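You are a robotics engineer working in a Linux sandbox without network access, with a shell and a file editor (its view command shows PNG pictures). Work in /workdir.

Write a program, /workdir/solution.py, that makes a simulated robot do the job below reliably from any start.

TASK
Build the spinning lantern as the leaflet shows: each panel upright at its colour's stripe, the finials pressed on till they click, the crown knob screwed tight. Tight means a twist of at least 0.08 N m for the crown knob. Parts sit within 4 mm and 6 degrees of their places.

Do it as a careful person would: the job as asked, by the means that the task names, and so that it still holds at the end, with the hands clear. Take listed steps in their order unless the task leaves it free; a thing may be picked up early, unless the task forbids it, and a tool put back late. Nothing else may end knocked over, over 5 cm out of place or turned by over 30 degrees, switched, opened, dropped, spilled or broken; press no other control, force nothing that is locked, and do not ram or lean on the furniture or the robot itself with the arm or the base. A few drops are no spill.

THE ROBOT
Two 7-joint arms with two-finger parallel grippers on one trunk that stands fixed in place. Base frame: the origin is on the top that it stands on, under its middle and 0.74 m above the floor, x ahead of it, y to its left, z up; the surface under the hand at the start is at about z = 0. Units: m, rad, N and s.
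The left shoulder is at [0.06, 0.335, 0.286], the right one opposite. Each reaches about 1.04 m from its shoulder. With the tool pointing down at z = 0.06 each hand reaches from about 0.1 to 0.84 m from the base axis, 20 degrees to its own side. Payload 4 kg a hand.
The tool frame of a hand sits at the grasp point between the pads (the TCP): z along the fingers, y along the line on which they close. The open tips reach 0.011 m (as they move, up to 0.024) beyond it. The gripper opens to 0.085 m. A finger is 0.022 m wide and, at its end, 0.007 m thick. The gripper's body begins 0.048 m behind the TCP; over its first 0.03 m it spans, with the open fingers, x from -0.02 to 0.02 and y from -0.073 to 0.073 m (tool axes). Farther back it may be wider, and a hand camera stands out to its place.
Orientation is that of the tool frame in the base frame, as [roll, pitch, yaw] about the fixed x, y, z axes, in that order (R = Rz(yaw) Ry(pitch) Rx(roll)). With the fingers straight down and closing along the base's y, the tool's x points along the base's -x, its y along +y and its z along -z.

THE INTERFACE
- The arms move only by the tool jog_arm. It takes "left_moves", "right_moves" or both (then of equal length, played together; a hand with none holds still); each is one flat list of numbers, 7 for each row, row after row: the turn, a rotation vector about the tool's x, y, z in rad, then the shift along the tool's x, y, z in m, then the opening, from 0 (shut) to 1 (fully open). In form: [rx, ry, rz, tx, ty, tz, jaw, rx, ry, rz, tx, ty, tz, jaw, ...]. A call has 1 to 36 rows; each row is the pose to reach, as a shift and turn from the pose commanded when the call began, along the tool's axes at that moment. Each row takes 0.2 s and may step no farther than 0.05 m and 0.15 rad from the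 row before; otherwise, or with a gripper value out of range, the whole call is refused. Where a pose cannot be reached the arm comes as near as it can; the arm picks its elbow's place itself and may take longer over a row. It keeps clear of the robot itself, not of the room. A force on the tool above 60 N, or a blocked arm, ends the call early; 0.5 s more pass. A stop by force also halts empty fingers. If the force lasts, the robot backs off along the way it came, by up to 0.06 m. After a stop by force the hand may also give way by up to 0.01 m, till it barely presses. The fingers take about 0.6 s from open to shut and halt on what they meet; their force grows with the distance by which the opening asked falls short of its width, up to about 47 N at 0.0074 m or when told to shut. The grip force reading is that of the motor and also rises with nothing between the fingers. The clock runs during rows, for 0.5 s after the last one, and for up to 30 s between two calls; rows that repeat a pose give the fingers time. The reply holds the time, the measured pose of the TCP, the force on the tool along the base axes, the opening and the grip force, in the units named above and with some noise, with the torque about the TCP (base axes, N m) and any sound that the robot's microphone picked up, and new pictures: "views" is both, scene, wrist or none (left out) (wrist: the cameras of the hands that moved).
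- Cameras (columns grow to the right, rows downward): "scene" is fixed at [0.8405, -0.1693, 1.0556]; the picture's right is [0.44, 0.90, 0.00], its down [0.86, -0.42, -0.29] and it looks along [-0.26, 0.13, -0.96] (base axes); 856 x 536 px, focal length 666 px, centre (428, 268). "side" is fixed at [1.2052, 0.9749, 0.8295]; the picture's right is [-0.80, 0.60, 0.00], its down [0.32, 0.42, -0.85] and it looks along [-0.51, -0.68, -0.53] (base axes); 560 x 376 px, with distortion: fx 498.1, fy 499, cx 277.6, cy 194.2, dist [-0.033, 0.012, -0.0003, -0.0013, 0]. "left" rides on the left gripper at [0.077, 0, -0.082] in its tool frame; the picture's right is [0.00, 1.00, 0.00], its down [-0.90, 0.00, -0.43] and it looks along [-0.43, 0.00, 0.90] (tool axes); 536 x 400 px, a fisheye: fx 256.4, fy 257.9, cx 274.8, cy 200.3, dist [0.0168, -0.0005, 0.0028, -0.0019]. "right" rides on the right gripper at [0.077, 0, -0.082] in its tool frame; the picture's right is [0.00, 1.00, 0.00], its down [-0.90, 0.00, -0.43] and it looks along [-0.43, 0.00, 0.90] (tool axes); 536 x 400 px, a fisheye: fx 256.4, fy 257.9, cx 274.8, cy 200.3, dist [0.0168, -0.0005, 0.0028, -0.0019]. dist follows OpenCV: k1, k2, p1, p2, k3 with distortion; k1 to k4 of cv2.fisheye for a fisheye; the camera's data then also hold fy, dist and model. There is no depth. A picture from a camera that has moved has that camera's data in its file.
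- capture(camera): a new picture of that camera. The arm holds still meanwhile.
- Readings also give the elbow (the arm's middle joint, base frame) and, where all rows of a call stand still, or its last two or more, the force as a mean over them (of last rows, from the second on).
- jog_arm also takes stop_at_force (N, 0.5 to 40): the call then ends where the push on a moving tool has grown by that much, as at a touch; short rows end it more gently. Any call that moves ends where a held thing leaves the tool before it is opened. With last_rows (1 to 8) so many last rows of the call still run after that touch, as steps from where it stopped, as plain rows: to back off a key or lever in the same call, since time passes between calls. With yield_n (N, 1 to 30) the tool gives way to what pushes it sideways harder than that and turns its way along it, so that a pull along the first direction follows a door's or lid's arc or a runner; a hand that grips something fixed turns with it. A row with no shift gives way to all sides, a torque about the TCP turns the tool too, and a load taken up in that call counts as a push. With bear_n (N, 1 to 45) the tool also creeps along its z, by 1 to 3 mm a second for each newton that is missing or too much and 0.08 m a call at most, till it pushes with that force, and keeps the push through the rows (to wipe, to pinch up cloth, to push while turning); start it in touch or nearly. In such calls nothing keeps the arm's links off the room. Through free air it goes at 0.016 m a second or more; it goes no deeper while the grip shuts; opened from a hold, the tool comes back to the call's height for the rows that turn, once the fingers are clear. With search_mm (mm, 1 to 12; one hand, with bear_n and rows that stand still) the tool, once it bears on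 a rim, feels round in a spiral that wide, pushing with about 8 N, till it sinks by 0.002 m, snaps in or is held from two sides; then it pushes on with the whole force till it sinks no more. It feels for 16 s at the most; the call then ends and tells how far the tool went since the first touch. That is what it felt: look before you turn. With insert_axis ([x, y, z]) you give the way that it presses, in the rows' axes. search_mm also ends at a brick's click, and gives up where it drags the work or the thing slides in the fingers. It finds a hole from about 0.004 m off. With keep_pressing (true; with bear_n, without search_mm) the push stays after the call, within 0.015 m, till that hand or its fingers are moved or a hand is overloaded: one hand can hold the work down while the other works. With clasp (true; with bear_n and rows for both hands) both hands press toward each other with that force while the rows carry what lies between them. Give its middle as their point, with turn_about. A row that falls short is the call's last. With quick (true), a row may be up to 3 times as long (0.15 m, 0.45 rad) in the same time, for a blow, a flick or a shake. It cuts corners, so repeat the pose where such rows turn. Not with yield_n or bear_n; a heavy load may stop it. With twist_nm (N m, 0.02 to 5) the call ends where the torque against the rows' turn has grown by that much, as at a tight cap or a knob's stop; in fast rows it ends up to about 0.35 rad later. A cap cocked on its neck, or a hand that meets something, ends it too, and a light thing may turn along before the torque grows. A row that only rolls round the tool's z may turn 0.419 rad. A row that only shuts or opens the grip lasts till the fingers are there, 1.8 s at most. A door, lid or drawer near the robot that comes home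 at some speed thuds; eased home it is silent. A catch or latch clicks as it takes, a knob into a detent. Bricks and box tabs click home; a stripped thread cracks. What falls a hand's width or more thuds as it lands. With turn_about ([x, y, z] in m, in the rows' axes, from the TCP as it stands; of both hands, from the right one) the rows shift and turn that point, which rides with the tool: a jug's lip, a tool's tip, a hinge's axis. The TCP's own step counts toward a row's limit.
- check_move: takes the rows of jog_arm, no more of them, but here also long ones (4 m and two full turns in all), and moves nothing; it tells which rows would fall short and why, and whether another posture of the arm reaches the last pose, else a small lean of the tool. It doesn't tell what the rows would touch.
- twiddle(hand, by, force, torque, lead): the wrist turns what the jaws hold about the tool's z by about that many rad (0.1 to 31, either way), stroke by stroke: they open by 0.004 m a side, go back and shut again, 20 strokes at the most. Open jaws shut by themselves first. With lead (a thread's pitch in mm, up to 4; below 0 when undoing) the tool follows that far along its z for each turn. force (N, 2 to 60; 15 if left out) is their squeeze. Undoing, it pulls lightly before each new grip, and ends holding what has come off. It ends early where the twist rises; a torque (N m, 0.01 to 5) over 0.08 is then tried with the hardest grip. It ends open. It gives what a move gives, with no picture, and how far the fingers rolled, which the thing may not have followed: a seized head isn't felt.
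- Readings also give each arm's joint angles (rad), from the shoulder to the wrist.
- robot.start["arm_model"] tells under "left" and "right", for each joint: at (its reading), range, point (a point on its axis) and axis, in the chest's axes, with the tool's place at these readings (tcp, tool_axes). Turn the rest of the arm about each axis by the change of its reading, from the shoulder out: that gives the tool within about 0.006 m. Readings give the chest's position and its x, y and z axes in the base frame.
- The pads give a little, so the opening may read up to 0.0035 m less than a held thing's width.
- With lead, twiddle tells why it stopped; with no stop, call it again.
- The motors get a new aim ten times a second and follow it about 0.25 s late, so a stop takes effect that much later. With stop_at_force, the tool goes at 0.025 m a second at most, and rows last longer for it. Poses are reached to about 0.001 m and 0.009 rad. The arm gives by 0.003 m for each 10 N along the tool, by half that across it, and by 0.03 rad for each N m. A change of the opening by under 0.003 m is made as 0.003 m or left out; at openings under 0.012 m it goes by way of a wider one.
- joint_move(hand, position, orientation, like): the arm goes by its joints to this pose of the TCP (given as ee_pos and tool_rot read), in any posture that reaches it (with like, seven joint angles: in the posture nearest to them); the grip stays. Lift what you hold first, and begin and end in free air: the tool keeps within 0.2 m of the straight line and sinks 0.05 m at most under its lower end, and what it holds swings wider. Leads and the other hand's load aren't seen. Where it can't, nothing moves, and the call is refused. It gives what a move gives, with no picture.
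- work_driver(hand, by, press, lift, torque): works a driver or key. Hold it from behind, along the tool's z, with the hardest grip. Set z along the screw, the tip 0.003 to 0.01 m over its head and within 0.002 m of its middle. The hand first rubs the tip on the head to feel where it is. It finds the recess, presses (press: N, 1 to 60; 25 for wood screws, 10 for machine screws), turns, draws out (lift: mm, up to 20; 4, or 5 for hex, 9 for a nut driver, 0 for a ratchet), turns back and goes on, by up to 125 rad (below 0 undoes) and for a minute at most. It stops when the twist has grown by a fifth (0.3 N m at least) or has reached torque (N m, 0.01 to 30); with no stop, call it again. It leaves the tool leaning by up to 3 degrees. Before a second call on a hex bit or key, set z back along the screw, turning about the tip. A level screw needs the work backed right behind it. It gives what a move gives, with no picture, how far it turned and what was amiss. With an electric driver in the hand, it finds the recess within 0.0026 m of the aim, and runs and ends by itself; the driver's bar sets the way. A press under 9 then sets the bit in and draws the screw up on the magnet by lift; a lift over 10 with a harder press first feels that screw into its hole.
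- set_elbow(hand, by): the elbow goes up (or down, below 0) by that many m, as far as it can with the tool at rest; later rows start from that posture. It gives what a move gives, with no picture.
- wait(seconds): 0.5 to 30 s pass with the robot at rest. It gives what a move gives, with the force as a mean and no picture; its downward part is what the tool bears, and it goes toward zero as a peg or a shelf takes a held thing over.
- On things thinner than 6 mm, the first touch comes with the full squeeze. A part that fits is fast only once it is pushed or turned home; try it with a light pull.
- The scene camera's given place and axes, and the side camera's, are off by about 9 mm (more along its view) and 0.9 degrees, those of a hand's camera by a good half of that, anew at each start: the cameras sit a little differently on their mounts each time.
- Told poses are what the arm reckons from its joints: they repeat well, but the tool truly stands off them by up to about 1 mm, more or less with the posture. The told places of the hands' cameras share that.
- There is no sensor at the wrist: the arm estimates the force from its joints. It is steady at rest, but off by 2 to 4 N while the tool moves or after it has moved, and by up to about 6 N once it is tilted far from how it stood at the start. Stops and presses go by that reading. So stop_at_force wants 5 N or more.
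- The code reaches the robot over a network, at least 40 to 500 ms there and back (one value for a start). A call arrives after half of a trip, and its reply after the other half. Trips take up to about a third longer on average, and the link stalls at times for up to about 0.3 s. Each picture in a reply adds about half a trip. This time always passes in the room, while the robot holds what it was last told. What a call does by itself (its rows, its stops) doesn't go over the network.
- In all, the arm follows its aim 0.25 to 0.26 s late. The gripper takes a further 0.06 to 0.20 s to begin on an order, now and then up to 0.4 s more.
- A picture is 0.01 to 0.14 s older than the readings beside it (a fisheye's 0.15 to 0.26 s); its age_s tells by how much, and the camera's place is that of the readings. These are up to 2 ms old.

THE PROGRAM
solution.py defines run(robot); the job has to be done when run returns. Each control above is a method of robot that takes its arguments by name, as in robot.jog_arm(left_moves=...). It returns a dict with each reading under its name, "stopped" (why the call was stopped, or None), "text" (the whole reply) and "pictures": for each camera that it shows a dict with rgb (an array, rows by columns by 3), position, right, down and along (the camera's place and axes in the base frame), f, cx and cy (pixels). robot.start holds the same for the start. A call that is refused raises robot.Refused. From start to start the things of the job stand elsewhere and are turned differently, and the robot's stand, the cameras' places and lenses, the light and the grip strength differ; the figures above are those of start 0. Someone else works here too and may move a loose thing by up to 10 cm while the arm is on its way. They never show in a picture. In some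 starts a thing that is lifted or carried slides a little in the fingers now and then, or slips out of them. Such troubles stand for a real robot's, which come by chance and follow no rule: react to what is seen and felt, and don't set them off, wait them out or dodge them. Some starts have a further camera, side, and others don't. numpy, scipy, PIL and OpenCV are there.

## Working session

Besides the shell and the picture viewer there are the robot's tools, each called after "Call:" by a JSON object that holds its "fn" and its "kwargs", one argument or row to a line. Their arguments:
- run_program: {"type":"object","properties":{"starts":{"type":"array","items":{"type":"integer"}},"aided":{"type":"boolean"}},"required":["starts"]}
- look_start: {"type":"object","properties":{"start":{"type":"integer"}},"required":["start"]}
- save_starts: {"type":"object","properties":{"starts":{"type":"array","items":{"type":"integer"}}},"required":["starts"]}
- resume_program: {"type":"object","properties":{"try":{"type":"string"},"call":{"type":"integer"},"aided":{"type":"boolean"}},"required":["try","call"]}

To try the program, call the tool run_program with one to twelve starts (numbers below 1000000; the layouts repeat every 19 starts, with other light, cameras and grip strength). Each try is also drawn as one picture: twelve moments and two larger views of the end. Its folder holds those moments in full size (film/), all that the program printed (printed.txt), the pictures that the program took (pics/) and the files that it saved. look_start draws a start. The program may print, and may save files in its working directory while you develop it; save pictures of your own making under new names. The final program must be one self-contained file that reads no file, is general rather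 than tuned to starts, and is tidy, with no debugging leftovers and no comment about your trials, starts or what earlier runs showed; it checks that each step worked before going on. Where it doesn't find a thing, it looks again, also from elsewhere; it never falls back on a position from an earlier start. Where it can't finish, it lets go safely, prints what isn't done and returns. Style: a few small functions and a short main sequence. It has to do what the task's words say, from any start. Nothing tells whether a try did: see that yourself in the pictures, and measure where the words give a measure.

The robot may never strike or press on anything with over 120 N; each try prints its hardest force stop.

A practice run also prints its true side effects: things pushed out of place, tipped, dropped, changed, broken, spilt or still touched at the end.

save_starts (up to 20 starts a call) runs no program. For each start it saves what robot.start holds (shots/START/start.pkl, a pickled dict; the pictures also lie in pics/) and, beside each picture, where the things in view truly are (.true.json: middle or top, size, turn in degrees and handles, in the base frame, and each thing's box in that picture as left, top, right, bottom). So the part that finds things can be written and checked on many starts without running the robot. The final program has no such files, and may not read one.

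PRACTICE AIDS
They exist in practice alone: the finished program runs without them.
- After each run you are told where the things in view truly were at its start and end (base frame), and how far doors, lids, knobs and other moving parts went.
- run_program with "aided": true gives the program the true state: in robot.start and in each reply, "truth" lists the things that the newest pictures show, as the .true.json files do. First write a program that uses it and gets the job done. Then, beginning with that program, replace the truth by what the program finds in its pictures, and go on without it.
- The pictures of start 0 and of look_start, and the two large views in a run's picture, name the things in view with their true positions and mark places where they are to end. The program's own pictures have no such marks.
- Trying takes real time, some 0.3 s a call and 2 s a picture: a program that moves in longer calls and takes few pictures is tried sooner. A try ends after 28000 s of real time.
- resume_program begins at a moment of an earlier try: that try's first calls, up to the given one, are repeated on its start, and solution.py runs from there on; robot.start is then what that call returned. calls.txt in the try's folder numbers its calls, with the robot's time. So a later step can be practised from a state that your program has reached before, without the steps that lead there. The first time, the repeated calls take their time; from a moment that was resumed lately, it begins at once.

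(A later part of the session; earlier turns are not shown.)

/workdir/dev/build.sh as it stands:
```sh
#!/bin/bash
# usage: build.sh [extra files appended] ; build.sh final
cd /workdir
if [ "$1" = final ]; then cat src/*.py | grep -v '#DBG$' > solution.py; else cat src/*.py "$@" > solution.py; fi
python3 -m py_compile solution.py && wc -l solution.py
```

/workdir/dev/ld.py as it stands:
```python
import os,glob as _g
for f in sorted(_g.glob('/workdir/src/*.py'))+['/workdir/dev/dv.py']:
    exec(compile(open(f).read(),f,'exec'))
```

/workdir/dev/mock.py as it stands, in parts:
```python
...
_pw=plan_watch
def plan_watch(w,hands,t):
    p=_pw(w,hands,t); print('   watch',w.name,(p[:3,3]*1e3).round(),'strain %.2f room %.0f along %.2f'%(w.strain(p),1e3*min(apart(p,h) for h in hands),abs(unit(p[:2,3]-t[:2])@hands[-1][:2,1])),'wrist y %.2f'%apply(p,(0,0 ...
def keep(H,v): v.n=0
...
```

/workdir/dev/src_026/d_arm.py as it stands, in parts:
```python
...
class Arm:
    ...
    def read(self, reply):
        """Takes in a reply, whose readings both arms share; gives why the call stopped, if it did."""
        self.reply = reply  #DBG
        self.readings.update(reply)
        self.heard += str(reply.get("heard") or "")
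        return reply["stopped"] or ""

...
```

```bash
cd /workdir; cat src/g_job.py
```

```text
# ---------------------------------------------------------------- picking

class Slip(Exception):
    """A part has left the fingers."""


def check_hold(arm):
    if not arm.holds():
        raise Slip


def has_fallen(thing):
    return thing.part.racked and is_tumbled(thing.part, thing.pose)


def sight(bench, arm, thing):
    """Looks whether a loose thing is still there, and refines its pose."""
    part, view = thing.part, arm.snap().behind(bench.near(thing))
    twist = 0.5 if part is POST else 20
    found = refit([view], part, thing.pose, rise=0.5, twist=twist)
    note_fit('sight', view, part, thing.pose, found)  #DBG
    if found.support < 0.5 or found.count < 20:
        return False
    both = refit([view] + thing.views, part, found.pose, (3, 2, 2), rise=0.5, twist=twist)
    note_fit('both', view, part, thing.pose, both)  #DBG
    still = np.linalg.norm(Thing(part, both.pose).middle - Thing(part, found.pose).middle) < 4 * MM and both.support > 0.5
    pose, thing.views = (both.pose, thing.views + [view]) if still else (found.pose, [view])
    if not part.period:
        pose = belly_down(pose) if is_lying(thing.pose) else pose @ turn(z=yaw_of(inv(pose) @ thing.pose))
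    thing.pose = rested(part, pose)
    return True


def gripped(arm, part, pose, grip):
    """The load of a hand that was to grip a part at the pose. The fingers centre and square it, but only across the line on which they close."""
    error = to_six(inv(arm.pose) @ pose @ grip.pose) * (1, 0, 1, 0, 1, 0)
    return Thing(part, from_six(error) @ inv(grip.hold))


def grab(bench, plan):
    """Grips the thing as planned and draws it steadily up; tells whether the hand has it."""
    arm, thing, part, grip = plan.arm, plan.thing, plan.thing.part, plan.grip
    hand = thing.pose @ grip.pose
    back = unit(UP - hand[2, 1] * hand[:3, 1])
    clear = shift(*back * (min(thing.skin[:, 2].max() - apply(hand, skin(fingers(grip.span)))[:, 2].min(), 0.06) + 20 * MM)) @ hand
    arm.move(at_least(clear, arm.aim) if has_fallen(thing) else clear)
    arm.feel((clear, 5 * MM), (hand, 5 * MM))
    if arm.pose[2, 3] - hand[2, 3] > 2.5 * MM:
        bench.blocked.append(hand)
    elif arm.take(part, grip.span) or grip.hold is not grip.pose:
        load = gripped(arm, part, thing.pose, grip)
        clear = raised(hand, 0.11) if has_fallen(thing) else clear
        arm.move(clear, step=(4 if has_fallen(thing) else 8) * MM)
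        if arm.holds():
            arm.load, arm.source = load, None if has_fallen(thing) else thing.pose
            bench.loose.remove(thing)
            return True
    log('  ! grab failed')  #DBG
    arm.grip(grip.opening)
    arm.move(at_least(clear, raised(arm.aim, 0.01)), step=0.02)
    return False


def let_go(arm, away=np.zeros(3)):
    """Opens the fingers a little and draws them up off the part, keeping away from what is close behind it."""
    rise = arm.held.skin[:, 2].max() - apply(arm.pose, skin(fingers(arm.span)))[:, 2].min() + 25 * MM
    if away.any():
        arm.move(shift(*away * 0.8 * MM) @ arm.aim)
    arm.opening, arm.load = max(arm.span + (9.2 if arm.load.part.flat else 11) * MM, 12.2 * MM), None
    arm.grip(arm.opening)
    aside = shift(*away * 2 * MM) @ arm.aim
    arm.move(aside, raised(aside, rise), step=0.02)


def set_down(bench, arm, goal):
    """Sets the held part down outside the lantern."""
    part, hand = arm.load.part, goal @ inv(arm.load.pose)
    bench.travel(arm, raised(hand, 0.02))
    check_hold(arm)
    arm.feel((raised(hand, 8 * MM), 5 * MM), (raised(hand, -4 * MM), 1.5 * MM), force=6)
    log('   stood at %.1f' % ((arm.pose - hand)[2, 3] * 1e3))  #DBG
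    let_go(arm)
    if abs(tilt_of(goal) - ROCK) < DEG:
        goal = shift(*apply(goal, (-part.width / 2, 0, 0)) + unit(goal[:3, 0] * (1, 1, 0)) * part.width / 2)
    bench.loose.append(Thing(part, goal))


def put_back(bench, arm):
    """Sets the held part down where it stood, or else on a free spot as it hangs."""
    held = arm.held
    aside = shift(*free_spots(bench, held)[0][:3, 3] - (*held.middle[:2], held.skin[:, 2].min())) @ held.pose
    set_down(bench, arm, aside if arm.source is None else arm.source)


def drag(bench, plan):
    """Drags a panel that lies flat as planned, and finds it again."""
    arm, thing = plan.arm, plan.thing
    hand, step = thing.pose @ plan.grip.pose, (Thing(thing.part, plan.goal).middle - thing.middle) * (1, 1, 0)
    log('DRAG', arm.name, 'cost %.2f' % plan.cost, step * 1e3)  #DBG
    arm.opening = 0
    bench.travel(arm, raised(hand, 0.03))
    arm.feel((raised(hand, 6 * MM), 5 * MM), (raised(hand, -8 * MM), 1.5 * MM), force=6)
    arm.play(arm.path(arm.aim, shift(*step + 6 * MM * unit(step)) @ arm.aim, 6 * MM), bear_n=6)
    arm.move(raised(arm.aim, 0.04))
    bench.loose.remove(thing)
    for after in bench.look_for(thing.part, thing.middle + step):
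        if (after.middle - thing.middle) @ step < 0.4 * step @ step:
            bench.snags.append(unit(step))


def plan_pick(bench, things, goal):
    """Long parts that have fallen come first, as they may be in the way, and small ones that lie come last."""
    for thing in things:
        thing.pose = belly_down(thing.pose) if is_lying(thing.pose) and not thing.part.period else thing.pose
    return (cheapest(plan_salvage(bench, thing, thing.pose) for thing in things if has_fallen(thing))
            or cheapest(plan_carry(bench, thing, goal) for thing in things if not is_lying(thing.pose))
            or cheapest(plan_stand(bench, thing) for thing in things))


def pick(bench, part, goal):
    """Takes a part of the kind in the way that suits the goal, righting it first if it lies; gives the plan."""
    fresh = []
    for _ in range(14):
        plan = plan_pick(bench, [thing for thing in bench.loose if thing.part is part] or bench.look_for(part), goal)
        if not plan:
            raise Trouble(f"no {part.name} was found")
        arm, thing = plan.arm, plan.thing
        log('PICK', part.name, arm.name, 'cost %.2f' % plan.cost, 'grip', s6(plan.grip.pose), 'open %.0f own %.1f' % (plan.grip.opening * 1e3, plan.grip.cost), 'hold', s6(plan.grip.hold), 'at', s6(thing.pose), 'goal', plan.goal is not None and s6(plan.goal))  #DBG
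        if has_fallen(thing) and plan.cost > 1.5 * AWKWARD:
            dragging = plan_drag(bench, thing) if part.flat and abs(thing.pose[2, 0]) > 0.97 else None
            if dragging and dragging.cost < plan.cost - 1:
                drag(bench, dragging)
                continue
            if plan.cost > 3 * AWKWARD:
                raise Trouble(f"the {part.name} lies where it can't be gripped")
        arm.opening = plan.grip.opening
        bench.travel(arm, raised(thing.pose @ plan.grip.pose, 0.045 if is_lying(thing.pose) else part.size[2] - part.tips + 0.03))
        if not sight(bench, arm, thing) and thing not in fresh:
            log('  ! not sighted')  #DBG
            bench.loose.remove(thing)
            fresh = bench.look_for(part, thing.middle)
            continue
        fresh = []
        if grab(bench, plan):
            if has_fallen(thing):
                return regrip(bench, arm, goal)
            if not is_lying(thing.pose):
                return plan
            set_down(bench, arm, plan.goal)
    raise Trouble(f"the {part.name} could not be picked up")


# ---------------------------------------------------------------- passing a fallen part from hand to hand

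def find_load(bench, arm):
    """Has the other hand look how a part sits in the fingers, from a rough guess."""
    watcher, held = bench.other(arm), arm.held
    bench.travel(watcher, plan_watch(watcher, [arm.aim], held.middle, held))
    views = [bench.snap(eye).behind(bench.loose + bench.built) for eye in (arm, watcher)]
    check_hold(arm)
    pads = arm.pose @ shift(z=finger_reach(arm.gap) - PINCH)
    starts = [pads @ shift(aside, 0, out) @ turn(y=swing * DEG) @ inv(pads) @ held.pose
              for aside, out, swing in product((0, -0.012, 0.012), (0, 0.012), (0, -8, 8, -18, 18, -30, 30, -42, 42, -54, 54))]
    best = max((fit(views, held.part.solids, start, (6, 0.5, 6, 1, 6, 1), (10, 7, 4, 3), pads) for start in starts), key=lambda found: found.support)
    found = fit(views, held.part.solids, right_way_up(views[1:], held.part, best.pose), (3, 0.5, 3, 1, 3, 1), (3, 2, 2), pads)
    for view in views: note_fit('shown', view, held.part, held.pose, found)  #DBG
    log('   in hand change', s6(inv(pads) @ found.pose @ inv(held.pose) @ pads))  #DBG
    if found.support > 0.35:
        arm.load.pose = inv(arm.pose) @ found.pose


def hand_over(bench, giver, plan):
    """Passes the load to the other hand; gives the arm that has it afterwards."""
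    taker, held = plan.arm, giver.held
    hand, taker.opening = held.pose @ plan.grip.pose, plan.grip.opening + 4 * MM
    log('HANDOVER to', taker.name, 'cost %.2f' % plan.cost, 'grip', s6(plan.grip.pose), 'hand', s6(hand @ DOWN))  #DBG
    bench.travel(taker, hand @ shift(z=-BACK_OFF - 0.01))
    taker.move(hand @ shift(z=-0.07))
    if not taker.play(taker.path(taker.aim, hand, 5 * MM), stop_at_force=8) and taker.take(held.part, plan.grip.span):
        taker.load, taker.source, giver.load = gripped(taker, held.part, held.pose, plan.grip), None, None
        giver, taker = taker, giver
    taker.grip(taker.span + PLAY)
    taker.move(taker.aim @ shift(z=-BACK_OFF), step=0.015)
    check_hold(giver)
    return giver


def regrip(bench, arm, goal):
    """Passes a part that was picked up anyhow from hand to hand, till one holds it as the goal needs; gives the plan."""
    for _ in range(5):
        plan = plan_handover(bench, arm, goal)
        bench.travel(arm, plan.goal @ inv(arm.load.pose))
        check_hold(arm)
        find_load(bench, arm)
        if plan_fitting(bench, arm, goal).cost > AWKWARD:
            plan = plan_handover(bench, arm, goal, [arm.held.pose])
            arm = hand_over(bench, arm, plan) if plan.cost < 2 * AWKWARD else arm
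        plan = plan_fitting(bench, arm, goal)
        log('   fitting cost %.2f' % plan.cost)  #DBG
        if plan.cost <= AWKWARD:
            return plan
    raise Trouble(f"the {plan.thing.part.name} could not be taken the right way up")


# ---------------------------------------------------------------- measuring at the lantern

def needs_watcher(part):
    """Tells whether the part stands so far out of the fingers that the other hand's camera can see how it hangs."""
    return part.size.max() > 0.05


def look(bench, arm, watched):
    """The hands' pictures of the lantern. The first updates its pose, and the other is brought in line with that."""
    base = inv(bench.plinth.pose)
    model = [Solid(apply(base @ thing.pose, solid.points), solid.tint) for thing in bench.built for solid in thing.part.solids]
    views, lined_up = [], []
    for eye in [arm, bench.other(arm)][:1 + watched]:
        view = bench.snap(eye)
        views.append(view.behind(bench.loose + bench.doubtful + ([arm.held] if arm.load else [])))
        found = fit([view], model, shift(*bench.plinth.pose[:2, 3]) @ turn(z=yaw_of(bench.plinth.pose)), (2, 2, 0.3, 0.05, 0.05, 1.5))
        note_fit('lantern', view, PLINTH, bench.plinth.pose, found)  #DBG
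        if found.support > 0.4 and found.count > 60:
            if lined_up:
                view.pose = bench.plinth.pose @ inv(found.pose) @ view.pose
            else:
                bench.move_lantern(found.pose)
            lined_up.append(view)
    if not lined_up:
        follow_plinth(bench, views)
    return views


def follow_plinth(bench, views):
    """Finds the plinth again after it has been moved."""
    places = likely_places(views, PLINTH, around(bench.plinth.middle, 0.14), 2)
    found = max((refit(views, PLINTH, place, (14, 12, 8, 6, 4, 3, 2)) for place in places), key=lambda found: found.support, default=None)
    log('  ! lantern not seen', found and (s6(found.pose), found.support, found.count))  #DBG
    if found and found.support > 0.5 and found.count > 100:
        bench.move_lantern(found.pose)


def fit_load(bench, arm, views):
    """Finds how the part sits in the fingers: it may have slid down and swung about the pads. Tells whether it could."""
    part, pose = arm.load.part, arm.held.pose
    views = [view.behind(bench.built) for view in views]
    pads = upright(arm.pose @ shift(z=finger_reach(arm.gap) - PINCH))
    slack = np.array((0.4 if part.racked else 1.5, 0.4, 2, 0.4, 2, 0.4) if needs_watcher(part) else (0.15, 0.4, 2, 0.4, 0.8, 0.4))
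    swings = [pads @ turn(y=angle * DEG) @ inv(pads) for angle in ((0, -5, 5, -11, 11) if part.racked else (0,))]
    starts = [raised(swing @ pose, -drop) for drop in np.arange(0, part.size[2] - part.tips, 6 * MM) for swing in swings]
    fits = [fit(views, part.solids, start, 1.4 * slack, (6, 4, 3), pads) for start in starts]
    best = max(fits, key=lambda found: found.support + 0.03 * (found is fits[0]))
    found = fit(views, part.solids, best.pose, slack, (3, 2, 2), pads)
    for view in views: note_fit('load', view, part, pose, found)  #DBG
    log('   in hand change', s6(inv(pads) @ found.pose @ inv(pose) @ pads), 'first %.2f' % fits[0].support)  #DBG
    if found.support > 0.35:
        arm.load.pose = inv(arm.pose) @ found.pose
    return found.support > 0.35


def host_offset(bench, arm, views, seat):
    """How far the tops of the seat's hosts stand off their places."""
    offsets = []
    for host in (host.thing for host in seat.hosts):
        top, screens = (0, 0, host.part.size[2]), bench.near(host) + [arm.held]
        found = fit([view.behind(screens) for view in views], host.part.solids, host.pose, (0.8, 0.8, 0.3, 0.7, 0.7, 2), (6, 4, 3, 2, 2))
        for view in views: note_fit('host', view, host.part, host.pose, found)  #DBG
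        offsets.append((apply(found.pose, top) - apply(host.pose, top)) * (found.support > 0.4 and found.count > 15))
    log('   offsets', (np.array(offsets) * 1e3).round(1).tolist())  #DBG
    return np.mean(offsets, axis=0) * (1, 1, 0) if offsets else np.zeros(3)


def is_seated(thing, pose):
    """Tells whether a thing that was found at the pose is where it belongs."""
    error = inv(thing.pose) @ pose
    return np.linalg.norm(error[:3, 3]) < 3.5 * MM and tilt_of(error) < 5 * DEG


def shows_seated(bench, views, thing):
    found = fit([view.behind(bench.near(thing)) for view in views], thing.part.solids, thing.pose, (1.5, 1.5, 1.5, 1.5, 1.5, 2))
    for view in views: note_fit('placed', view, thing.part, thing.pose, found)  #DBG
    return found.support > 0.4 and found.count > 12 and is_seated(thing, found.pose)


# ---------------------------------------------------------------- placing

NUDGES = [np.zeros(3)] * 2 + [apply(turn(z=(start + way) * DEG), (radius * MM, 0, 0)) for radius, start in ((1.2, 0), (2.1, 30)) for way in (0, 180, 60, 240, 120, 300)]
THREAD, PITCH = 5.8 * MM, 1 * MM  # how far the knob goes down its thread, in all and in one turn
THREAD_TURN = 2 * np.pi * THREAD / PITCH


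class Seat:
    """A part's place on the plinth. entry is how far above it the part meets what guides it: the hosts, or else the plinth."""

    def __init__(self, part, pose, entry, hosts=()):
        self.part, self.pose, self.entry, self.hosts, self.thing = part, pose, entry * MM, hosts, None


def post_watcher(bench, arm, seat, home):
    """Brings the free hand's camera to bear on the mouth of the seat, if there is a way."""
    watcher, mouth = bench.other(arm), apply(bench.plinth.pose @ seat.pose, (0, 0, seat.entry + 0.01))
    with suppress(Trouble):
        bench.travel(watcher, plan_watch(watcher, [arm.aim, raised(home, seat.entry), home], mouth, arm.held))


def lower(arm, home, entry, offset):
    """Lowers the part through the mouth of its seat, which stands off by the offset, till it touches down."""
    mouth = shift(*offset) @ raised(home, entry)
    level = max(arm.aim[2, 3], mouth[2, 3] + 16 * MM)
    arm.move(*[raised(pose, level - pose[2, 3]) for pose in (arm.aim, mouth)], raised(mouth, 16 * MM))
    arm.feel((raised(mouth, 6 * MM), 5 * MM), (raised(mouth, -6 * MM), 2 * MM), (raised(home, 5 * MM), 5 * MM), (raised(home, -7 * MM), 2 * MM))
    log('   height %.1f' % ((arm.pose - home)[2, 3] * 1e3), 'lateral', (arm.pose - home)[:2, 3] * 1e3)  #DBG
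    check_hold(arm)


def insert(bench, plan, seat):
    """Brings the held part into its seat; tells whether it sits there.

    It draws the part back and measures anew when it catches, and takes a new grip on a long one that has swung in the fingers."""
    arm, spot, watched = plan.arm, inv(bench.plinth.pose) @ plan.goal, needs_watcher(seat.part)

    def home():
        return bench.plinth.pose @ spot @ inv(arm.load.pose)

    def is_home():
        return (arm.pose - home())[2, 3] < min(3 * MM, seat.entry / 2)

    for nudge in NUDGES:
        bench.travel(arm, shift(*unit(home()[:3, 0] * (1, 1, 0)) * -0.035) @ raised(home(), seat.entry + 0.02))
        check_hold(arm)
        if watched:
            post_watcher(bench, arm, seat, home())
        views = look(bench, arm, watched)
        check_hold(arm)
        if not fit_load(bench, arm, views) and seat.part.racked:
            log('  ! hold lost')  #DBG
            plan = regrip(bench, arm, bench.plinth.pose @ seat.pose)
            arm, spot = plan.arm, inv(bench.plinth.pose) @ plan.goal
            continue
        arm.heard = ""
        lower(arm, home(), seat.entry, host_offset(bench, arm, views, seat) + nudge)
        if watched and not is_home():
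            fit_load(bench, arm, look(bench, arm, watched))
            log('  ! caught; now height %.1f' % ((arm.pose - home())[2, 3] * 1e3))  #DBG
        if is_home():
            return True
        arm.move(raised(arm.aim, max(0, (home() - arm.aim)[2, 3] + seat.entry) + 16 * MM), step=8 * MM)
    return False


def click_finial(arm, finial):
    """Presses on the finial's tip with the shut fingers, harder each time, till it clicks."""
    arm.grip(0)
    tip = apply(finial.pose, (0, 0, FINIAL.size[2]))
    hand = shift(*(tip - apply(arm.aim, (0, 0, finger_reach(0))))) @ arm.aim
    inward = unit((arm.shoulder - tip) * (1, 1, 0))
    for forces in ((16, 24, 32, 40), (40, 15)):
        if "snap" not in arm.heard:
            arm.move(raised(hand, 8 * MM))
            arm.feel((raised(hand, -6 * MM), 2 * MM))
            log('   tip at %.1f' % ((arm.pose - hand)[2, 3] * 1e3))  #DBG
        for force in forces:
            if "snap" not in arm.heard:
                arm.feel((shift(*(0.15 * inward - UP) * 0.04) @ arm.aim, 2.5 * MM), force=force)
    arm.move(raised(hand, 25 * MM))
    finial.pose = raised(finial.pose, -1.3 * MM)
    return "snap" in arm.heard


def screw_knob(bench, arm):
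    """Turns the knob down its thread; tells whether it came tight, and not long before the thread's end."""
    rolled = 0
    while rolled < 2 * THREAD_TURN:
        reply = bench.robot.twiddle(hand=arm.name, by=31, force=30, torque=0.13, lead=PITCH / MM)
        reason, rolled = arm.read(reply), rolled + max(1, reply["fingers rolled"])
        arm.aim, arm.opening = arm.pose, arm.gap
        st(arm, 'twiddle', True)  #DBG
        if reason:
            return "torque" in reason and rolled > THREAD_TURN / 2
    return False


def confirm(bench, arm, thing):
    """Looks whether a thing sits in its place under the hand, if need be from two more sides."""
    if np.linalg.norm(arm.pose[:2, 3] - thing.middle[:2]) > 0.08:
        return False
    for aside in (None, 0.05, -0.1):
        if aside:
            bench.travel(arm, raised(upright(arm.aim), 0.01) @ shift(y=aside))
        if shows_seated(bench, look(bench, arm, needs_watcher(thing.part)), thing):
            return True
    log('  ! not confirmed')  #DBG
    return False


def is_in_place(bench, arm, thing, felt):
    """Tells whether a part that the hand has let go sits in its place. If that can't be seen, and it lies nowhere else, the feel counts."""
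    spot, bench.doubtful = arm.pose[:3, 3], [thing]
    seen = confirm(bench, arm, thing)
    strays = [] if seen else bench.look_for(thing.part, spot)
    bench.doubtful = []
    for stray in strays:
        if is_seated(thing, stray.pose):
            bench.loose.remove(stray)
            return True
    return seen or (felt and not strays)


def centre_vane(bench, vane):
    """A brush of the fingers can leave the spindle leaning in its hole; this draws it upright by the vane wheel's hub."""
    for _ in range(3):
        plan = plan_carry(bench, vane, vane.pose)
        arm, arm.opening = plan.arm, plan.grip.opening
        bench.travel(arm, raised(vane.pose @ plan.grip.pose, 0.07))
        view = look(bench, arm, watched=False)[0].behind(bench.near(vane))
        found = fit([view], VANE.solids, vane.pose, (5, 5, 0.3, 1, 1, 1), (12, 9, 6, 4, 3, 2, 2))
        note_fit('vane', view, VANE, vane.pose, found)  #DBG
        offset, hand = (found.pose - vane.pose)[:2, 3], vane.pose @ plan.grip.pose
        if found.support < 0.4 or np.linalg.norm(offset) < 2.5 * MM:
            return
        arm.move(shift(*offset, 0.03) @ hand)
        if not arm.feel((shift(*offset) @ hand, 5 * MM)) and arm.take(VANE, VANE.width):
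            arm.move(hand, step=2 * MM)
        arm.grip(plan.grip.opening)
        arm.move(raised(arm.aim, 0.04), step=0.02)
    print("Not done: the spindle leans")


def mount(bench, seat):
    """Fetches a part for the seat and fits it, beginning again if it slips out or won't go in."""
    save_state(bench, seat)  #DBG
    part = seat.part
    for _ in range(5):
        fast = False
        try:
            inserted = insert(bench, pick(bench, part, bench.plinth.pose @ seat.pose), seat)
            arm = bench.carrier
            if not inserted:
                log('  ! put back')  #DBG
                put_back(bench, arm)
                continue
            fast = part is not KNOB or screw_knob(bench, arm)
            let_go(arm, (bench.plinth.pose @ seat.pose)[:3, 0] * part.flat)
        except Slip:
            arm = bench.carrier
            log('SLIP', part.name, s6(arm.pose))  #DBG
            arm.load = None
            arm.grip(arm.span + PLAY)
        screwed = part is KNOB and fast
        thing = Thing(part, raised(bench.plinth.pose @ seat.pose, -THREAD * screwed))
        if screwed or is_in_place(bench, arm, thing, fast):
            seat.thing = thing
            bench.built.append(thing)
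            if part is FINIAL and not click_finial(arm, thing):
                print("Not done: a finial did not click")
            if part is KNOB and not fast:
                print("Not done: the crown knob is not tight")
            return
    raise Trouble(f"the {part.name} could not be fitted")


# ---------------------------------------------------------------- the leaflet

def leaflet(bench):
    """The seats in the leaflet's order; of like parts, the one farthest from the left shoulder comes first."""
    corners = sorted(CORNERS, key=lambda corner: -np.linalg.norm(apply(bench.plinth.pose, np.r_[corner, 0] * MM) - bench.arms[1].shoulder))
    lights = [Seat(LIGHT, shift(x * MM, 0, 18 * MM), 8) for x in (28, -28)]
    spindle = Seat(SPINDLE, shift(z=8.5 * MM), 17.5)
    drum = Seat(DRUM, shift(z=71 * MM), 56.5, [spindle])
    vane = Seat(VANE, shift(z=111 * MM), 16.5, [drum])
    posts = [Seat(POST, shift(x * MM, y * MM, 10 * MM), 16) for x, y in corners]
    panels = [Seat(part, STRIPES[tint] @ shift(55 * MM, 0, 26 * MM), 110.5, [post for post in posts if post.pose[:3, 3] @ STRIPES[tint][:3, 0] > 0])
              for tint, part in PANELS.items()]
    roof = Seat(ROOF, shift(z=136.3 * MM), 16, posts)
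    finials = [Seat(FINIAL, raised(post.pose, 132.5 * MM), 10, [post]) for post in posts]
    return [*lights, spindle, drum, vane, *posts, *panels, roof, *finials, Seat(KNOB, shift(z=156.2 * MM + THREAD), 4.3, [roof])]


def build(bench):
    bench.survey()
    for seat in leaflet(bench):
        if seat.part is ROOF:
            centre_vane(bench, next(thing for thing in bench.built if thing.part is VANE))
        mount(bench, seat)


def clear_hands(bench):
    for arm in bench.arms:
        if arm.load:
            with suppress(Slip):
                put_back(bench, arm)
            arm.load = None
    bench.park()


def run(robot):
    bench = Bench(robot)
    for job in (build, clear_hands):
        try:
            job(bench)
        except (Trouble, robot.Refused) as trouble:
            print("Not done:", trouble)
```

```bash
cd /workdir; cat src/d_arm.py; cat dev/dbg.py; cat dev/x_fall.py; cat dev/resume.sh
```

```text
# ---------------------------------------------------------------- arms

WIDEST = 0.085
DOWN = turn(y=np.pi)
MOUNT = shift(0.077, 0, -0.0815) @ turn(y=-25.5 * DEG) @ turn(z=np.pi / 2)
UPPER_ARM, FOREARM, WRIST = 0.421, 0.314, 0.31
HULL = skin(HAND + fingers(WIDEST), 25 * MM)


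def hand_pose(position, yaw):
    """The fingers straight down; at yaw 0 the camera is on the robot's side."""
    return shift(*position) @ turn(z=yaw) @ DOWN


def upright(pose):
    return hand_pose(pose[:3, 3], yaw_of(pose @ DOWN))


def raised(pose, height):
    return shift(z=height) @ pose


def at_least(pose, other):
    """The pose, raised to the height of the other if that is higher."""
    return raised(pose, max(0, (other - pose)[2, 3]))


def apart(hand, other):
    """How much room there is between two hands."""
    return cdist(apply(hand, HULL), apply(other, HULL)).min()


class Arm:
    """One arm with its gripper and camera.

    aim is the pose that it was last told and bound how far to the right its wrist may go. Its load is given in the tool frame;
    span is how much of it lies between the fingers, and source where it stood."""

    def __init__(self, robot, name, readings):
        self.robot, self.name, self.readings = robot, name, readings
        self.side = 1 if name == "left" else -1
        self.shoulder = np.array([0.06, 0.335 * self.side, 0.286])
        self.rest, self.bound = hand_pose((0.34, 0.36 * self.side, 0.36), np.pi), -0.4
        self.aim, self.opening, self.camera, self.heard = self.pose, WIDEST, MOUNT, ""
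        self.load, self.span, self.source = None, 0, None

    def read(self, reply):
        """Takes in a reply, whose readings both arms share; gives why the call stopped, if it did."""
        self.reply = reply  #DBG
        self.readings.update(reply)
        self.heard += str(reply.get("heard") or "")
        return reply["stopped"] or ""

    @property
    def pose(self):
        return shift(*self.readings[self.name + "_ee_pos"]) @ turn(*Rotation.from_euler("xyz", self.readings[self.name + "_tool_rot"]).as_rotvec())

    @property
    def gap(self):
        return self.readings[self.name + "_finger_gap"]

    @property
    def held(self):
        """The load where it is now."""
        return Thing(self.load.part, self.pose @ self.load.pose)

    @property
    def swivel(self):
        """How far the elbow has swung out of the upright plane through shoulder and wrist."""
        span = unit(apply(self.pose, (0, 0, -WRIST)) - self.shoulder)
        left, elbow = unit(np.cross(UP, span)), self.readings[self.name + "_elbow"] - self.shoulder
        return np.arctan2(elbow @ left, elbow @ np.cross(span, left))

    def posture(self, pose):
        """With the elbow up: the wrist's distance and bearing from the shoulder, its bend, and its twist from mid-travel."""
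        span = apply(pose, (0, 0, -WRIST)) - self.shoulder
        stretch, bearing = np.linalg.norm(span), np.arctan2(span[1], span[0])
        slope = np.arcsin(span[2] / stretch) - np.arccos(np.clip((stretch ** 2 + FOREARM ** 2 - UPPER_ARM ** 2) / (2 * stretch * FOREARM), -1, 1))
        forearm = np.array([np.cos(bearing), np.sin(bearing), np.tan(slope)]) * np.cos(slope) @ pose[:3, :3]
        return stretch, bearing, np.arccos(np.clip(forearm[2], -1, 1)), np.arctan2(forearm[1], forearm[0])

    def strain(self, pose):
        """0 for an easy pose, 10 and more for one at the arm's limits or out of bounds; twisting swings the elbow out."""
        stretch, _, bend, twist = self.posture(pose)
        return (np.interp(stretch, (0.35, 0.42, 0.66, 0.7, 0.722, 0.735, 0.9), (10, 0, 0, 0.3, 1.5, 10, 50))
                + np.interp(bend, (0.25, 0.5, 1.8, 1.95, 2.05), (10, 0, 0, 1, 10))
                + np.interp(abs(twist), (0, 1.6, 2.3, 2.55, 2.7), (0, 0.05, 0.25, 1, 10))
                + np.interp(self.bound - apply(pose, (0, 0, -WRIST))[1] + 0.1 * max(0, twist), (-0.07, 0, 0.04), (0, 0.6, 10)))

    def drawn_in(self, pose, distance):
        return shift(*unit((self.shoulder - pose[:3, 3])[:2]) * distance) @ pose

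    def play(self, poses, **options):
        """Runs through the poses; tells whether it stopped early."""
        rows = [np.r_[to_six(inv(self.aim) @ pose)[[3, 4, 5, 0, 1, 2]], self.opening / WIDEST] for pose in poses]
        reason = self.read(self.robot.jog_arm(**{self.name + "_moves": np.concatenate(rows).tolist()}, **options))
        miss = to_six(inv(poses[-1]) @ self.pose)
        stopped = bool(reason) or np.linalg.norm(miss[:3]) > 12 * MM or np.linalg.norm(miss[3:]) > 4 * DEG
        if "row's line" in reason:
            line = [pose for first, last in zip([self.aim] + poses, poses) for pose in self.path(first, last, 0.3 * MM)]
            self.aim = min(line, key=lambda pose: np.linalg.norm((pose - self.pose)[:3, 3]))
        else:
            self.aim = self.pose if stopped else poses[-1]
        st(self, 'play%d %s' % (len(poses), {k: v for k, v in options.items() if k != 'insert_axis'} or ''), stopped and not reason)  #DBG
        return stopped

    def path(self, start, goal, step):
        """Poses along a straight line, with the wrist turning the way that stays within its travel."""
        change = np.subtract(self.posture(upright(goal)), self.posture(upright(start)))
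        yaw = change[1] + change[3]
        lean = to_six(inv(start) @ turn(z=-yaw) @ goal)[3:]
        line = goal[:3, 3] - start[:3, 3]
        count = int(max(np.linalg.norm(line) / step, (abs(yaw) + np.linalg.norm(lean)) / 0.145)) + 1
        poses = []
        for part in np.arange(1, count + 1) / count:
            poses.append(turn(z=yaw * part) @ start @ turn(*lean * part))
            poses[-1][:3, 3] = start[:3, 3] + line * part
        return poses

    def through(self, goals, step):
        """Poses from the aim through the goals, with a pause at each."""
        return [pose for start, goal in zip([self.aim, *goals], goals) for pose in self.path(start, goal, step) + [goal]]

    def move(self, *goals, step=0.045):
        """Goes through the goals in straight lines, more gently with a load, and keeps the elbow up; tells whether it got there."""
        poses = self.through(goals, min(step, 0.025) if self.load else step)
        turned = np.cumsum(np.abs(wrap(np.diff([yaw_of(pose @ DOWN) for pose in [self.aim] + poses]))))
        legs = turned // 1.1 + np.arange(len(poses)) // 36
        for leg in np.unique(legs):
            if self.play([pose for pose, own in zip(poses, legs == leg) if own]):
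                return False
            if abs(self.swivel) > 0.28:
                before = self.swivel  #DBG
                self.read(self.robot.set_elbow(hand=self.name, by=0.15))
                st(self, 'ELBOW %.2f -> %.2f' % (before, self.swivel))  #DBG
        error = to_six(inv(self.aim) @ self.pose)
        self.aim = self.aim @ from_six(error * (1 if np.linalg.norm(error[:3]) > 1.5 * MM else 0.3))
        return True

    def feel(self, *legs, force=8):
        """Goes down through the legs, each a goal and a step for each row, till it touches; tells whether it did."""
        poses = [self.aim]
        for goal, step in legs:
            if goal[2, 3] < poses[-1][2, 3]:
                poses += self.path(poses[-1], goal, step)
        touched = any(self.play(poses[first:first + 36], stop_at_force=force) for first in range(1, len(poses), 36))
        lag = (self.pose - self.aim)[2, 3]
        if lag > 2.5 * MM:
            self.aim = raised(self.aim, lag)
        return touched or lag > 2.5 * MM

    def grip(self, opening):
        self.opening = float(np.clip(opening, 0, WIDEST))
        self.play([self.aim])

    def take(self, part, span):
        """Shuts the fingers on so wide a span of a part; tells whether they hold it."""
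        self.span = span
        self.grip(min(span, part.width) - part.squeeze)
        return self.holds()

    def holds(self):
        return self.readings[self.name + "_gripper_force"] > 3 and 0.5 * self.span < self.gap < self.span + 1.5 * MM

    def snap(self):
        view = View(self.robot.capture(camera=self.name)["pictures"][self.name], self.pose @ self.camera)
        view.tool, view.hands = self.pose, [(fingers(self.gap), self.pose)]
        keep(self, view)  #DBG
        return view.behind([])


import pickle
def A(*a): return np.array(a,float)
def s6(p): 
    s=to_six(p); return '[%.1f %.1f %.1f | %.1f %.1f %.1f]'%(*(s[:3]*1e3),*(s[3:]/DEG))
np.set_printoptions(precision=4,suppress=True,linewidth=200)
NV=[0]
def keep(H,view):
    NV[0]+=1; view.n=NV[0]
    log('  view',NV[0],H.name)
    with open('views%d.pkl'%(NV[0]//50),'ab') as f:
        pickle.dump(dict(n=NV[0],rgb=view.rgb.astype(np.uint8),focal=view.focal,centre=view.centre,fisheye=view.fisheye,tool=view.tool,camera=H.camera,gap=H.gap,hand=H.name),f)
def note_fit(label,view,part,pose,found,blockers=None):
    log('  fit',label,part.name,'v%d'%view.n,'sup %.2f/%d'%(found.support,found.count),'d',s6(inv(pose)@found.pose),'at',s6(found.pose))
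    with open('fits.pkl','ab') as f:
        pickle.dump(dict(label=label,n=view.n,part=part.name,start=pose,pose=found.pose,support=found.support,blockers=[([(s.points,s.tint) for s in b],w) for b,w in view.blockers]),f)
def log(*a):
    with open('log.txt','a') as f: print(*a,file=f)
def st(H,label='',full=False):
    new={k:v for k,v in H.reply.items() if not k.startswith(('left','right','chest')) and k not in('stopped','text','time','pictures','truth','stops so far') and v}
    q=H.reply[H.name+'_joint angles']; why=H.reply['stopped'] or ''
    if 'as much as was asked' in why: why='TOUCH '+why[11:17]
    log('   ',H.name[0],'#%d'%CALLS[0],label,'t',H.reply['time'],'p',H.pose[:3,3],'err',s6(inv(H.aim)@H.pose),'gap',H.gap,H.reply[H.name+'_gripper_force'],'F',np.array(H.reply[H.name+'_ft_force']),'q6 %.1f q7 %.1f ey %.2f'%(q[5],q[6],H.reply[H.name+'_elbow'][1]),'sw %.2f tw %.1f'%(H.swivel,H.posture(H.pose)[3]),why[:200],new or '')
    if full: log('      TEXT',' | '.join(l for l in H.reply['text'].split('\n') if not l.startswith(('left_','right_','chest','time')))[:700], H.reply[H.name+'_moment'])
CALLS=[0]
class Counted:
    def __init__(s,r): s.r=r; s.start=r.start; s.Refused=r.Refused
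    def __getattr__(s,n):
        f=getattr(s.r,n)
        def g(**k):
            CALLS[0]+=1; return f(**k)
        return g
import io,base64,zlib,traceback,time
ALLP={p.name:p for p in [PLINTH,*KIT]}
def flat(bench):
    T={id(t):i for i,t in enumerate(bench.loose+bench.built)}
    return dict(calls=CALLS[0],nv=NV[0],things=[(t.part.name,t.pose) for t in bench.loose+bench.built],nloose=len(bench.loose),ground=bench.ground.astype(np.float16),board=bench.board,
        arms=[dict(camera=a.camera,aim=a.aim,opening=a.opening,bound=a.bound) for a in bench.arms],seats=[(s.pose,T.get(id(s.thing))) for s in bench.seats])
def save_state(bench,seat):
    i=bench.seats.index(seat); log('STEP',i,seat.part.name,'call',CALLS[0],'cpu %.0f'%time.process_time(),'wall %.0f'%(time.time()-T0))
    open('state%02d.pkz'%i,'wb').write(zlib.compress(pickle.dumps(flat(bench))))
def restore(bench,d):
    CALLS[0]=d['calls']; NV[0]=d['nv']; T=[Thing(ALLP[n],p) for n,p in d['things']]
    bench.loose,bench.built=T[:d['nloose']],T[d['nloose']:]; bench.plinth=bench.built[0]; bench.ground=d['ground'].astype(np.float32); bench.board=d.get('board')
    for a,e in zip(bench.arms,d['arms']): a.__dict__.update(e)
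    bench.seats=leaflet(bench)
    for s in bench.seats:
        for p,i in d['seats']:
            if i is not None and T[i].part is s.part and np.linalg.norm((p-s.pose)[:3,3])<.005: s.thing=T[i]
RESUME=None
def build(bench):
    if bench.plinth is None:
        bench.survey(); bench.seats=leaflet(bench)
    for seat in bench.seats:
        if seat.thing is not None: continue
        if seat.part is ROOF: centre_vane(bench, next(thing for thing in bench.built if thing.part is VANE))
        mount(bench, seat)
T0=time.time()
def run(robot):
    bench=Bench(Counted(robot))
    if RESUME: restore(bench,pickle.loads(zlib.decompress(base64.b64decode(RESUME))))
    for job in (build,clear_hands):
        try: job(bench)
        except Trouble as t: print('Not done:',t); log('TROUBLE',t)
        except Exception:
            log(traceback.format_exc()); print(traceback.format_exc()[-400:])
    log('END wall %.0f'%(time.time()-T0))
# harness: resumes just after a real fall of a panel
_take=Arm.take
def take(self,part,span):
    self.snap(); r=_take(self,part,span); self.snap(); return r
Arm.take=take
def build(bench):
    t=bench.arms[0].readings['time']; name,blob=FALLS[min(FALLS,key=lambda k:abs(k-t))]; log('CASE',name,t)
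    restore(bench,pickle.loads(zlib.decompress(base64.b64decode(blob))))
    if bench.board is None:
        bench.board=row_pose([t for t in bench.loose if t.part.flat]); 
        if sum(t.part.flat for t in bench.loose)==3: bench.board=bench.board@shift(x=-.029)
    bench.add_fixture(SLOTS,bench.board)
    for a in bench.arms: a.aim=a.pose; a.opening=a.gap; a.bound=bench.board[1,3]-.18
    seat=next(s for s in bench.seats if s.thing is None); arm=bench.arms[0]
    bench.loose=[t for t in bench.loose if t.part is not seat.part]
    arm.grip(.015); arm.move(raised(arm.aim,.01))
    is_in_place(bench,arm,Thing(seat.part,bench.plinth.pose@seat.pose),False) or any(t.part is seat.part for t in bench.loose) or bench.look_for(seat.part,arm.pose[:3,3])
    mount(bench,seat); print('mounted')
#!/bin/bash
# usage: resume.sh run_dir step [extra]  -> builds solution.py that resumes there, prints the call number
cd /workdir; f=$(printf "%s/state%02d.pkz" $1 $2); echo "RESUME='$(base64 -w0 $f)'" > /tmp/res.py; dev/build.sh dev/dbg.py /tmp/res.py $3; grep "^STEP $2 " $1/log.txt
```

```bash
cd /workdir; python3 - <<'E'
s=open('dev/mock.py').read()
s=s.replace("def plan_watch(w,hands,t):\n    p=_pw(w,hands,t);","def plan_watch(w,hands,t,load):\n    t0=time.process_time(); p=_pw(w,hands,t,load); print('   cpu %.2f'%(time.process_time()-t0),end='');")
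open('dev/mock.py','w').write(s)
E
dev/build.sh dev/dbg.py; time python3 dev/mock.py 16:50 0 20 2>&1 | grep -v '^ *\(sight\|both\|lantern\|load\|host\|placed\)' | cut -c1-170 | tail -70
```

```text
1852 solution.py
tea light cpu 0.6 sim 24
tea light cpu 0.6 sim 23
   cpu 0.30   watch right [ 466. -114.  195.] strain 0.00 room 87 along 0.99 wrist y -0.23
spindle cpu 2.3 sim 33
   cpu 0.31   watch left [397. 183. 277.] strain 0.04 room 66 along 0.98 wrist y 0.22
drum cpu 1.5 sim 35
   cpu 0.31   watch left [397. 183. 277.] strain 0.04 room 71 along 0.98 wrist y 0.22
vane wheel cpu 1.4 sim 23
   cpu 0.31   watch right [ 523. -157.  203.] strain 0.01 room 73 along 0.91 wrist y -0.33
post cpu 3.1 sim 34
   cpu 0.30   watch right [525. -47. 203.] strain 0.00 room 79 along 0.91 wrist y -0.22
post cpu 3.1 sim 28
   cpu 0.31   watch right [ 462. -185.  195.] strain 0.01 room 84 along 0.99 wrist y -0.31
post cpu 3.3 sim 30
   cpu 0.31   watch right [464. -75. 195.] strain 0.00 room 84 along 0.99 wrist y -0.20
post cpu 3.5 sim 26
   cpu 0.31   watch left [565. 205. 241.] strain 0.02 room 79 along 1.00 wrist y 0.42
blue panel cpu 4.5 sim 40
   cpu 0.30   watch left [582. 293. 234.] strain 0.05 room 79 along 0.34 wrist y 0.47
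green panel cpu 4.5 sim 35
   cpu 0.30   watch left [567. 315. 241.] strain 0.02 room 79 along 1.00 wrist y 0.53
yellow panel cpu 4.9 sim 39
   cpu 0.30   watch left [438. 218. 288.] strain 0.13 room 74 along 0.78 wrist y 0.26
red panel cpu 5.7 sim 45
   cpu 0.29   watch right [470. -99. 246.] strain 0.00 room 75 along 0.98 wrist y -0.28
roof frame cpu 3.8 sim 34
finial cpu 3.3 sim 36
finial cpu 3.4 sim 34
finial cpu 4.7 sim 60
finial cpu 5.2 sim 78
crown knob cpu 3.5 sim 72
real	0m56.013s
user	1m2.883s
sys	0m0.794s
```

```bash
cd /workdir; grep -n "STEP\|SLIP\|TROUBLE\|  ! \|PICK" runs/026_start69/log.txt | tail -14 | cut -c1-200; echo; grep -n "STEP\|SLIP\|TROUBLE\|  ! \|PICK" runs/026_start72/log.txt | tail -22 | cut -c1-160; grep -n "#36[3-9] \|#37[01] " runs/026_start69/log.txt | cut -c1-220;  grep -n "#31[2-9] \|#32[0-3] " runs/026_start72/log.txt | cut -c1-220; sed -n '365,370p' runs/026_start69/calls.txt | cut -c1-150; sed -n '315,323p' runs/026_start72/calls.txt | cut -c1-150
```

```text
494:PICK red panel right cost 1.55 grip [-0.0 -15.4 94.7 | 116.4 116.4 -20.5] open 15 own 0.9 hold [-0.0 -15.4 94.7 | 116.4 116.4 -20.5] at [651.8 -275.9 8.0 | -0.2 -1.6 0.2] goal [609.9 75.5 26.7 | 0
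540:STEP 13 roof frame call 306 cpu 68 wall 1243
541:PICK roof frame left cost 0.12 grip [2.7 -0.7 34.7 | -176.5 23.2 15.4] open 36 own 0.1 hold [2.7 -0.7 34.7 | -176.5 23.2 15.4] at [461.7 393.8 8.1 | -0.0 0.0 11.8] goal [554.7 76.1 136.6 | 0.0 0.0
579:STEP 14 finial call 322 cpu 72 wall 1310
580:PICK finial left cost 0.25 grip [0.0 -0.0 27.5 | -166.3 68.9 0.0] open 28 own 0.0 hold [0.0 -0.0 27.5 | -166.3 68.9 0.0] at [666.5 327.2 8.0 | 0.1 0.0 4.6] goal [608.2 19.9 142.6 | 0.0 0.0 13.6]
610:STEP 15 finial call 340 cpu 74 wall 1391
611:PICK finial left cost 0.19 grip [0.0 -0.0 27.5 | -142.8 109.6 0.0] open 28 own 0.0 hold [0.0 -0.0 27.5 | -142.8 109.6 0.0] at [664.9 375.1 8.0 | 0.0 -0.0 7.2] goal [611.6 129.7 142.5 | 0.0 -0.0 58
642:STEP 16 finial call 359 cpu 76 wall 1493
643:PICK finial left cost 2.24 grip [17.5 0.0 8.0 | -0.0 -90.0 -0.0] open 28 own 2.2 hold [17.5 0.0 8.0 | -0.0 -90.0 -0.0] at [651.0 411.2 16.0 | -122.4 -10.1 -122.3] goal [520.0 410.0 16.0 | -69.3 -6
653:SLIP finial [575.0 417.1 75.1 | 156.2 88.7 0.3]
686:PICK finial left cost 2.50 grip [19.7 0.0 20.0 | -0.0 -120.0 -0.0] open 28 own 0.0 hold [19.7 0.0 20.0 | -0.0 -120.0 -0.0] at [638.2 248.7 16.0 | -90.6 -52.5 -90.6] goal [640.0 289.6 10.5 | 14.1 -
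705:PICK finial left cost 0.16 grip [0.0 -0.0 27.5 | -180.0 0.0 0.0] open 28 own 0.0 hold [0.0 -0.0 27.5 | -180.0 0.0 0.0] at [640.0 290.0 8.0 | 0.0 0.0 0.0] goal [498.7 23.3 142.4 | -0.0 0.0 -31.3]
738:STEP 17 finial call 425 cpu 148 wall 1798
761:TROUBLE no finial was found

568:PICK yellow panel right cost 0.53 grip [-0.0 -18.1 87.0 | 122.0 122.0 -10.7] open 15 own 0.1 hold [-0.0 -18.1 87.0 | 122.0 122.0 -10.7] at [585.0 -320.9 8.0
602:  ! caught; now height 69.5
628:  ! caught; now height 79.9
654:  ! caught; now height 73.6
680:  ! caught; now height 79.3
706:  ! caught; now height 79.7
732:  ! caught; now height 79.8
758:  ! caught; now height 78.3
784:  ! caught; now height 71.6
810:  ! caught; now height 73.3
836:  ! caught; now height 78.9
862:  ! caught; now height 71.6
888:  ! caught; now height 78.3
914:  ! caught; now height 80.1
940:  ! caught; now height 73.0
942:  ! put back
948:PICK yellow panel right cost 0.52 grip [-0.0 -18.1 87.0 | 122.0 122.0 -10.7] open 15 own 0.1 hold [-0.0 -18.1 87.0 | 122.0 122.0 -10.7] at [584.3 -320.5 8.0
952:  ! not sighted
1007:PICK yellow panel right cost 1.42 grip [7.0 0.0 95.8 | -104.1 -104.1 37.9] open 33 own 0.8 hold [0.0 0.0 104.4 | 127.3 127.3 -0.0] at [585.1 -10.8 140.2 | 
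1012:  ! not sighted
1022:PICK yellow panel right cost 21.21 grip [6.9 0.0 83.3 | -92.8 -92.8 50.4] open 54 own 1.4 hold [0.0 0.0 104.4 | 127.3 127.3 -0.0] at [517.4 -213.1 9.6 | -5
1081:TROUBLE no yellow panel was found
649:    l #363 play9 {'stop_at_force': 8} t 786.2 p [0.6574 0.4156 0.0329] err [-0.4 0.5 0.6 | -0.1 0.0 0.1] gap 0.0281 0.0 F [1.8 0.1 0.6] q6 1.0 q7 0.1 ey 0.33 sw -0.25 tw 0.1  
650:    l #364 play1  t 787.4 p [0.6575 0.4156 0.0338] err [-0.3 0.5 -0.3 | 0.0 0.0 0.1] gap 0.0156 20.0 F [2.  0.5 0.5] q6 1.0 q7 0.1 ey 0.33 sw -0.25 tw 0.1  
651:    l #365 play6  t 789.4 p [0.658  0.4155 0.0689] err [0.2 0.7 -0.4 | 0.0 0.0 0.1] gap 0.0156 19.6 F [ 0.9 -1.5 -0.1] q6 1.1 q7 0.1 ey 0.33 sw -0.27 tw 0.1  
652:    l #366 play10  t 791.7 p [0.575  0.4171 0.0751] err [-0.0 0.0 0.0 | -0.0 0.0 -0.0] gap 0.0095 0.1 F [ 2.4 -0.5  0.2] q6 0.9 q7 -0.5 ey 0.29 sw -0.37 tw 0.9 stopped in row 9 (left hand): the held thing left the to
654:    l #367 play1  t 792.9 p [0.5752 0.4169 0.0752] err [-0.1 0.3 -0.1 | -0.0 -0.0 0.1] gap 0.0285 0.1 F [ 2.  -0.4  0.4] q6 0.9 q7 -0.5 ey 0.29 sw -0.37 tw 0.9  
655:    l #368 play11  t 795.9 p [0.5149 0.3673 0.2101] err [-0.3 -0.4 -0.1 | -0.1 0.3 -0.1] gap 0.0285 0.0 F [ 1.8 -1.3  0. ] q6 1.1 q7 0.2 ey 0.31 sw -0.16 tw -0.1  
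657:    l #370 play6  t 798.3 p [0.5153 0.4668 0.2091] err [0.1 0.1 0.9 | -0.0 -0.2 -0.1] gap 0.0285 0.0 F [ 2.  -1.   0.8] q6 1.1 q7 0.5 ey 0.35 sw -0.18 tw -0.3  
579:    l #312 play7  t 592.4 p [0.4129 0.2686 0.2899] err [-0.7 0.2 -0.5 | 0.0 0.1 -0.4] gap 0.0289 0.0 F [ 1.6 -0.9  1.9] q6 1.1 q7 -0.0 ey 0.35 sw 0.03 tw 0.0  
592:    r #315 play8  t 597.6 p [0.5118 0.0193 0.2429] err [0.1 -0.1 -0.7 | 0.4 0.2 0.1] gap 0.0027 35.4 F [ 0.4 -2.8  2.6] q6 1.6 q7 0.5 ey -0.17 sw -0.27 tw 0.6  
593:    r #316 play36 {'stop_at_force': 8} t 602.3 p [0.5129 0.0173 0.185 ] err [-1.3 1.4 0.1 | -0.2 0.9 0.2] gap 0.0027 35.3 F [ 0.1 -4.9  6.5] q6 1.4 q7 0.5 ey -0.17 sw -0.26 tw 0.6 TOUCH row 20 {'stopped in row 20 (ri
603:    r #319 play9  t 607.6 p [0.5118 0.0185 0.24  ] err [-0.1 0.0 2.0 | -0.3 0.1 -0.2] gap 0.0027 35.4 F [-0.6 -1.6  1.1] q6 1.6 q7 0.5 ey -0.17 sw -0.27 tw 0.6  
604:    r #320 play8  t 610.1 p [ 0.5032 -0.0139  0.2842] err [0.5 0.4 1.0 | 0.3 -0.3 -0.1] gap 0.0027 35.6 F [ 0.9 -2.   2.6] q6 1.6 q7 0.5 ey -0.20 sw -0.25 tw 0.6  
605:    l #321 play4  t 611.6 p [0.4131 0.2682 0.2897] err [-1.1 0.5 0.2 | 0.1 -0.0 -0.3] gap 0.0289 0.1 F [ 1.6 -1.1  1.9] q6 1.1 q7 -0.0 ey 0.35 sw 0.03 tw 0.0  
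365 789.4 s jog_arm
366 791.7 s jog_arm
367 792.9 s jog_arm
368 795.9 s jog_arm
369 796.2 s capture
370 798.3 s jog_arm
315 597.6 s jog_arm
316 602.3 s jog_arm
317 602.5 s capture
318 603.1 s capture
319 607.6 s jog_arm
320 610.1 s jog_arm
321 611.6 s jog_arm
322 611.8 s capture
323 612.3 s capture
```

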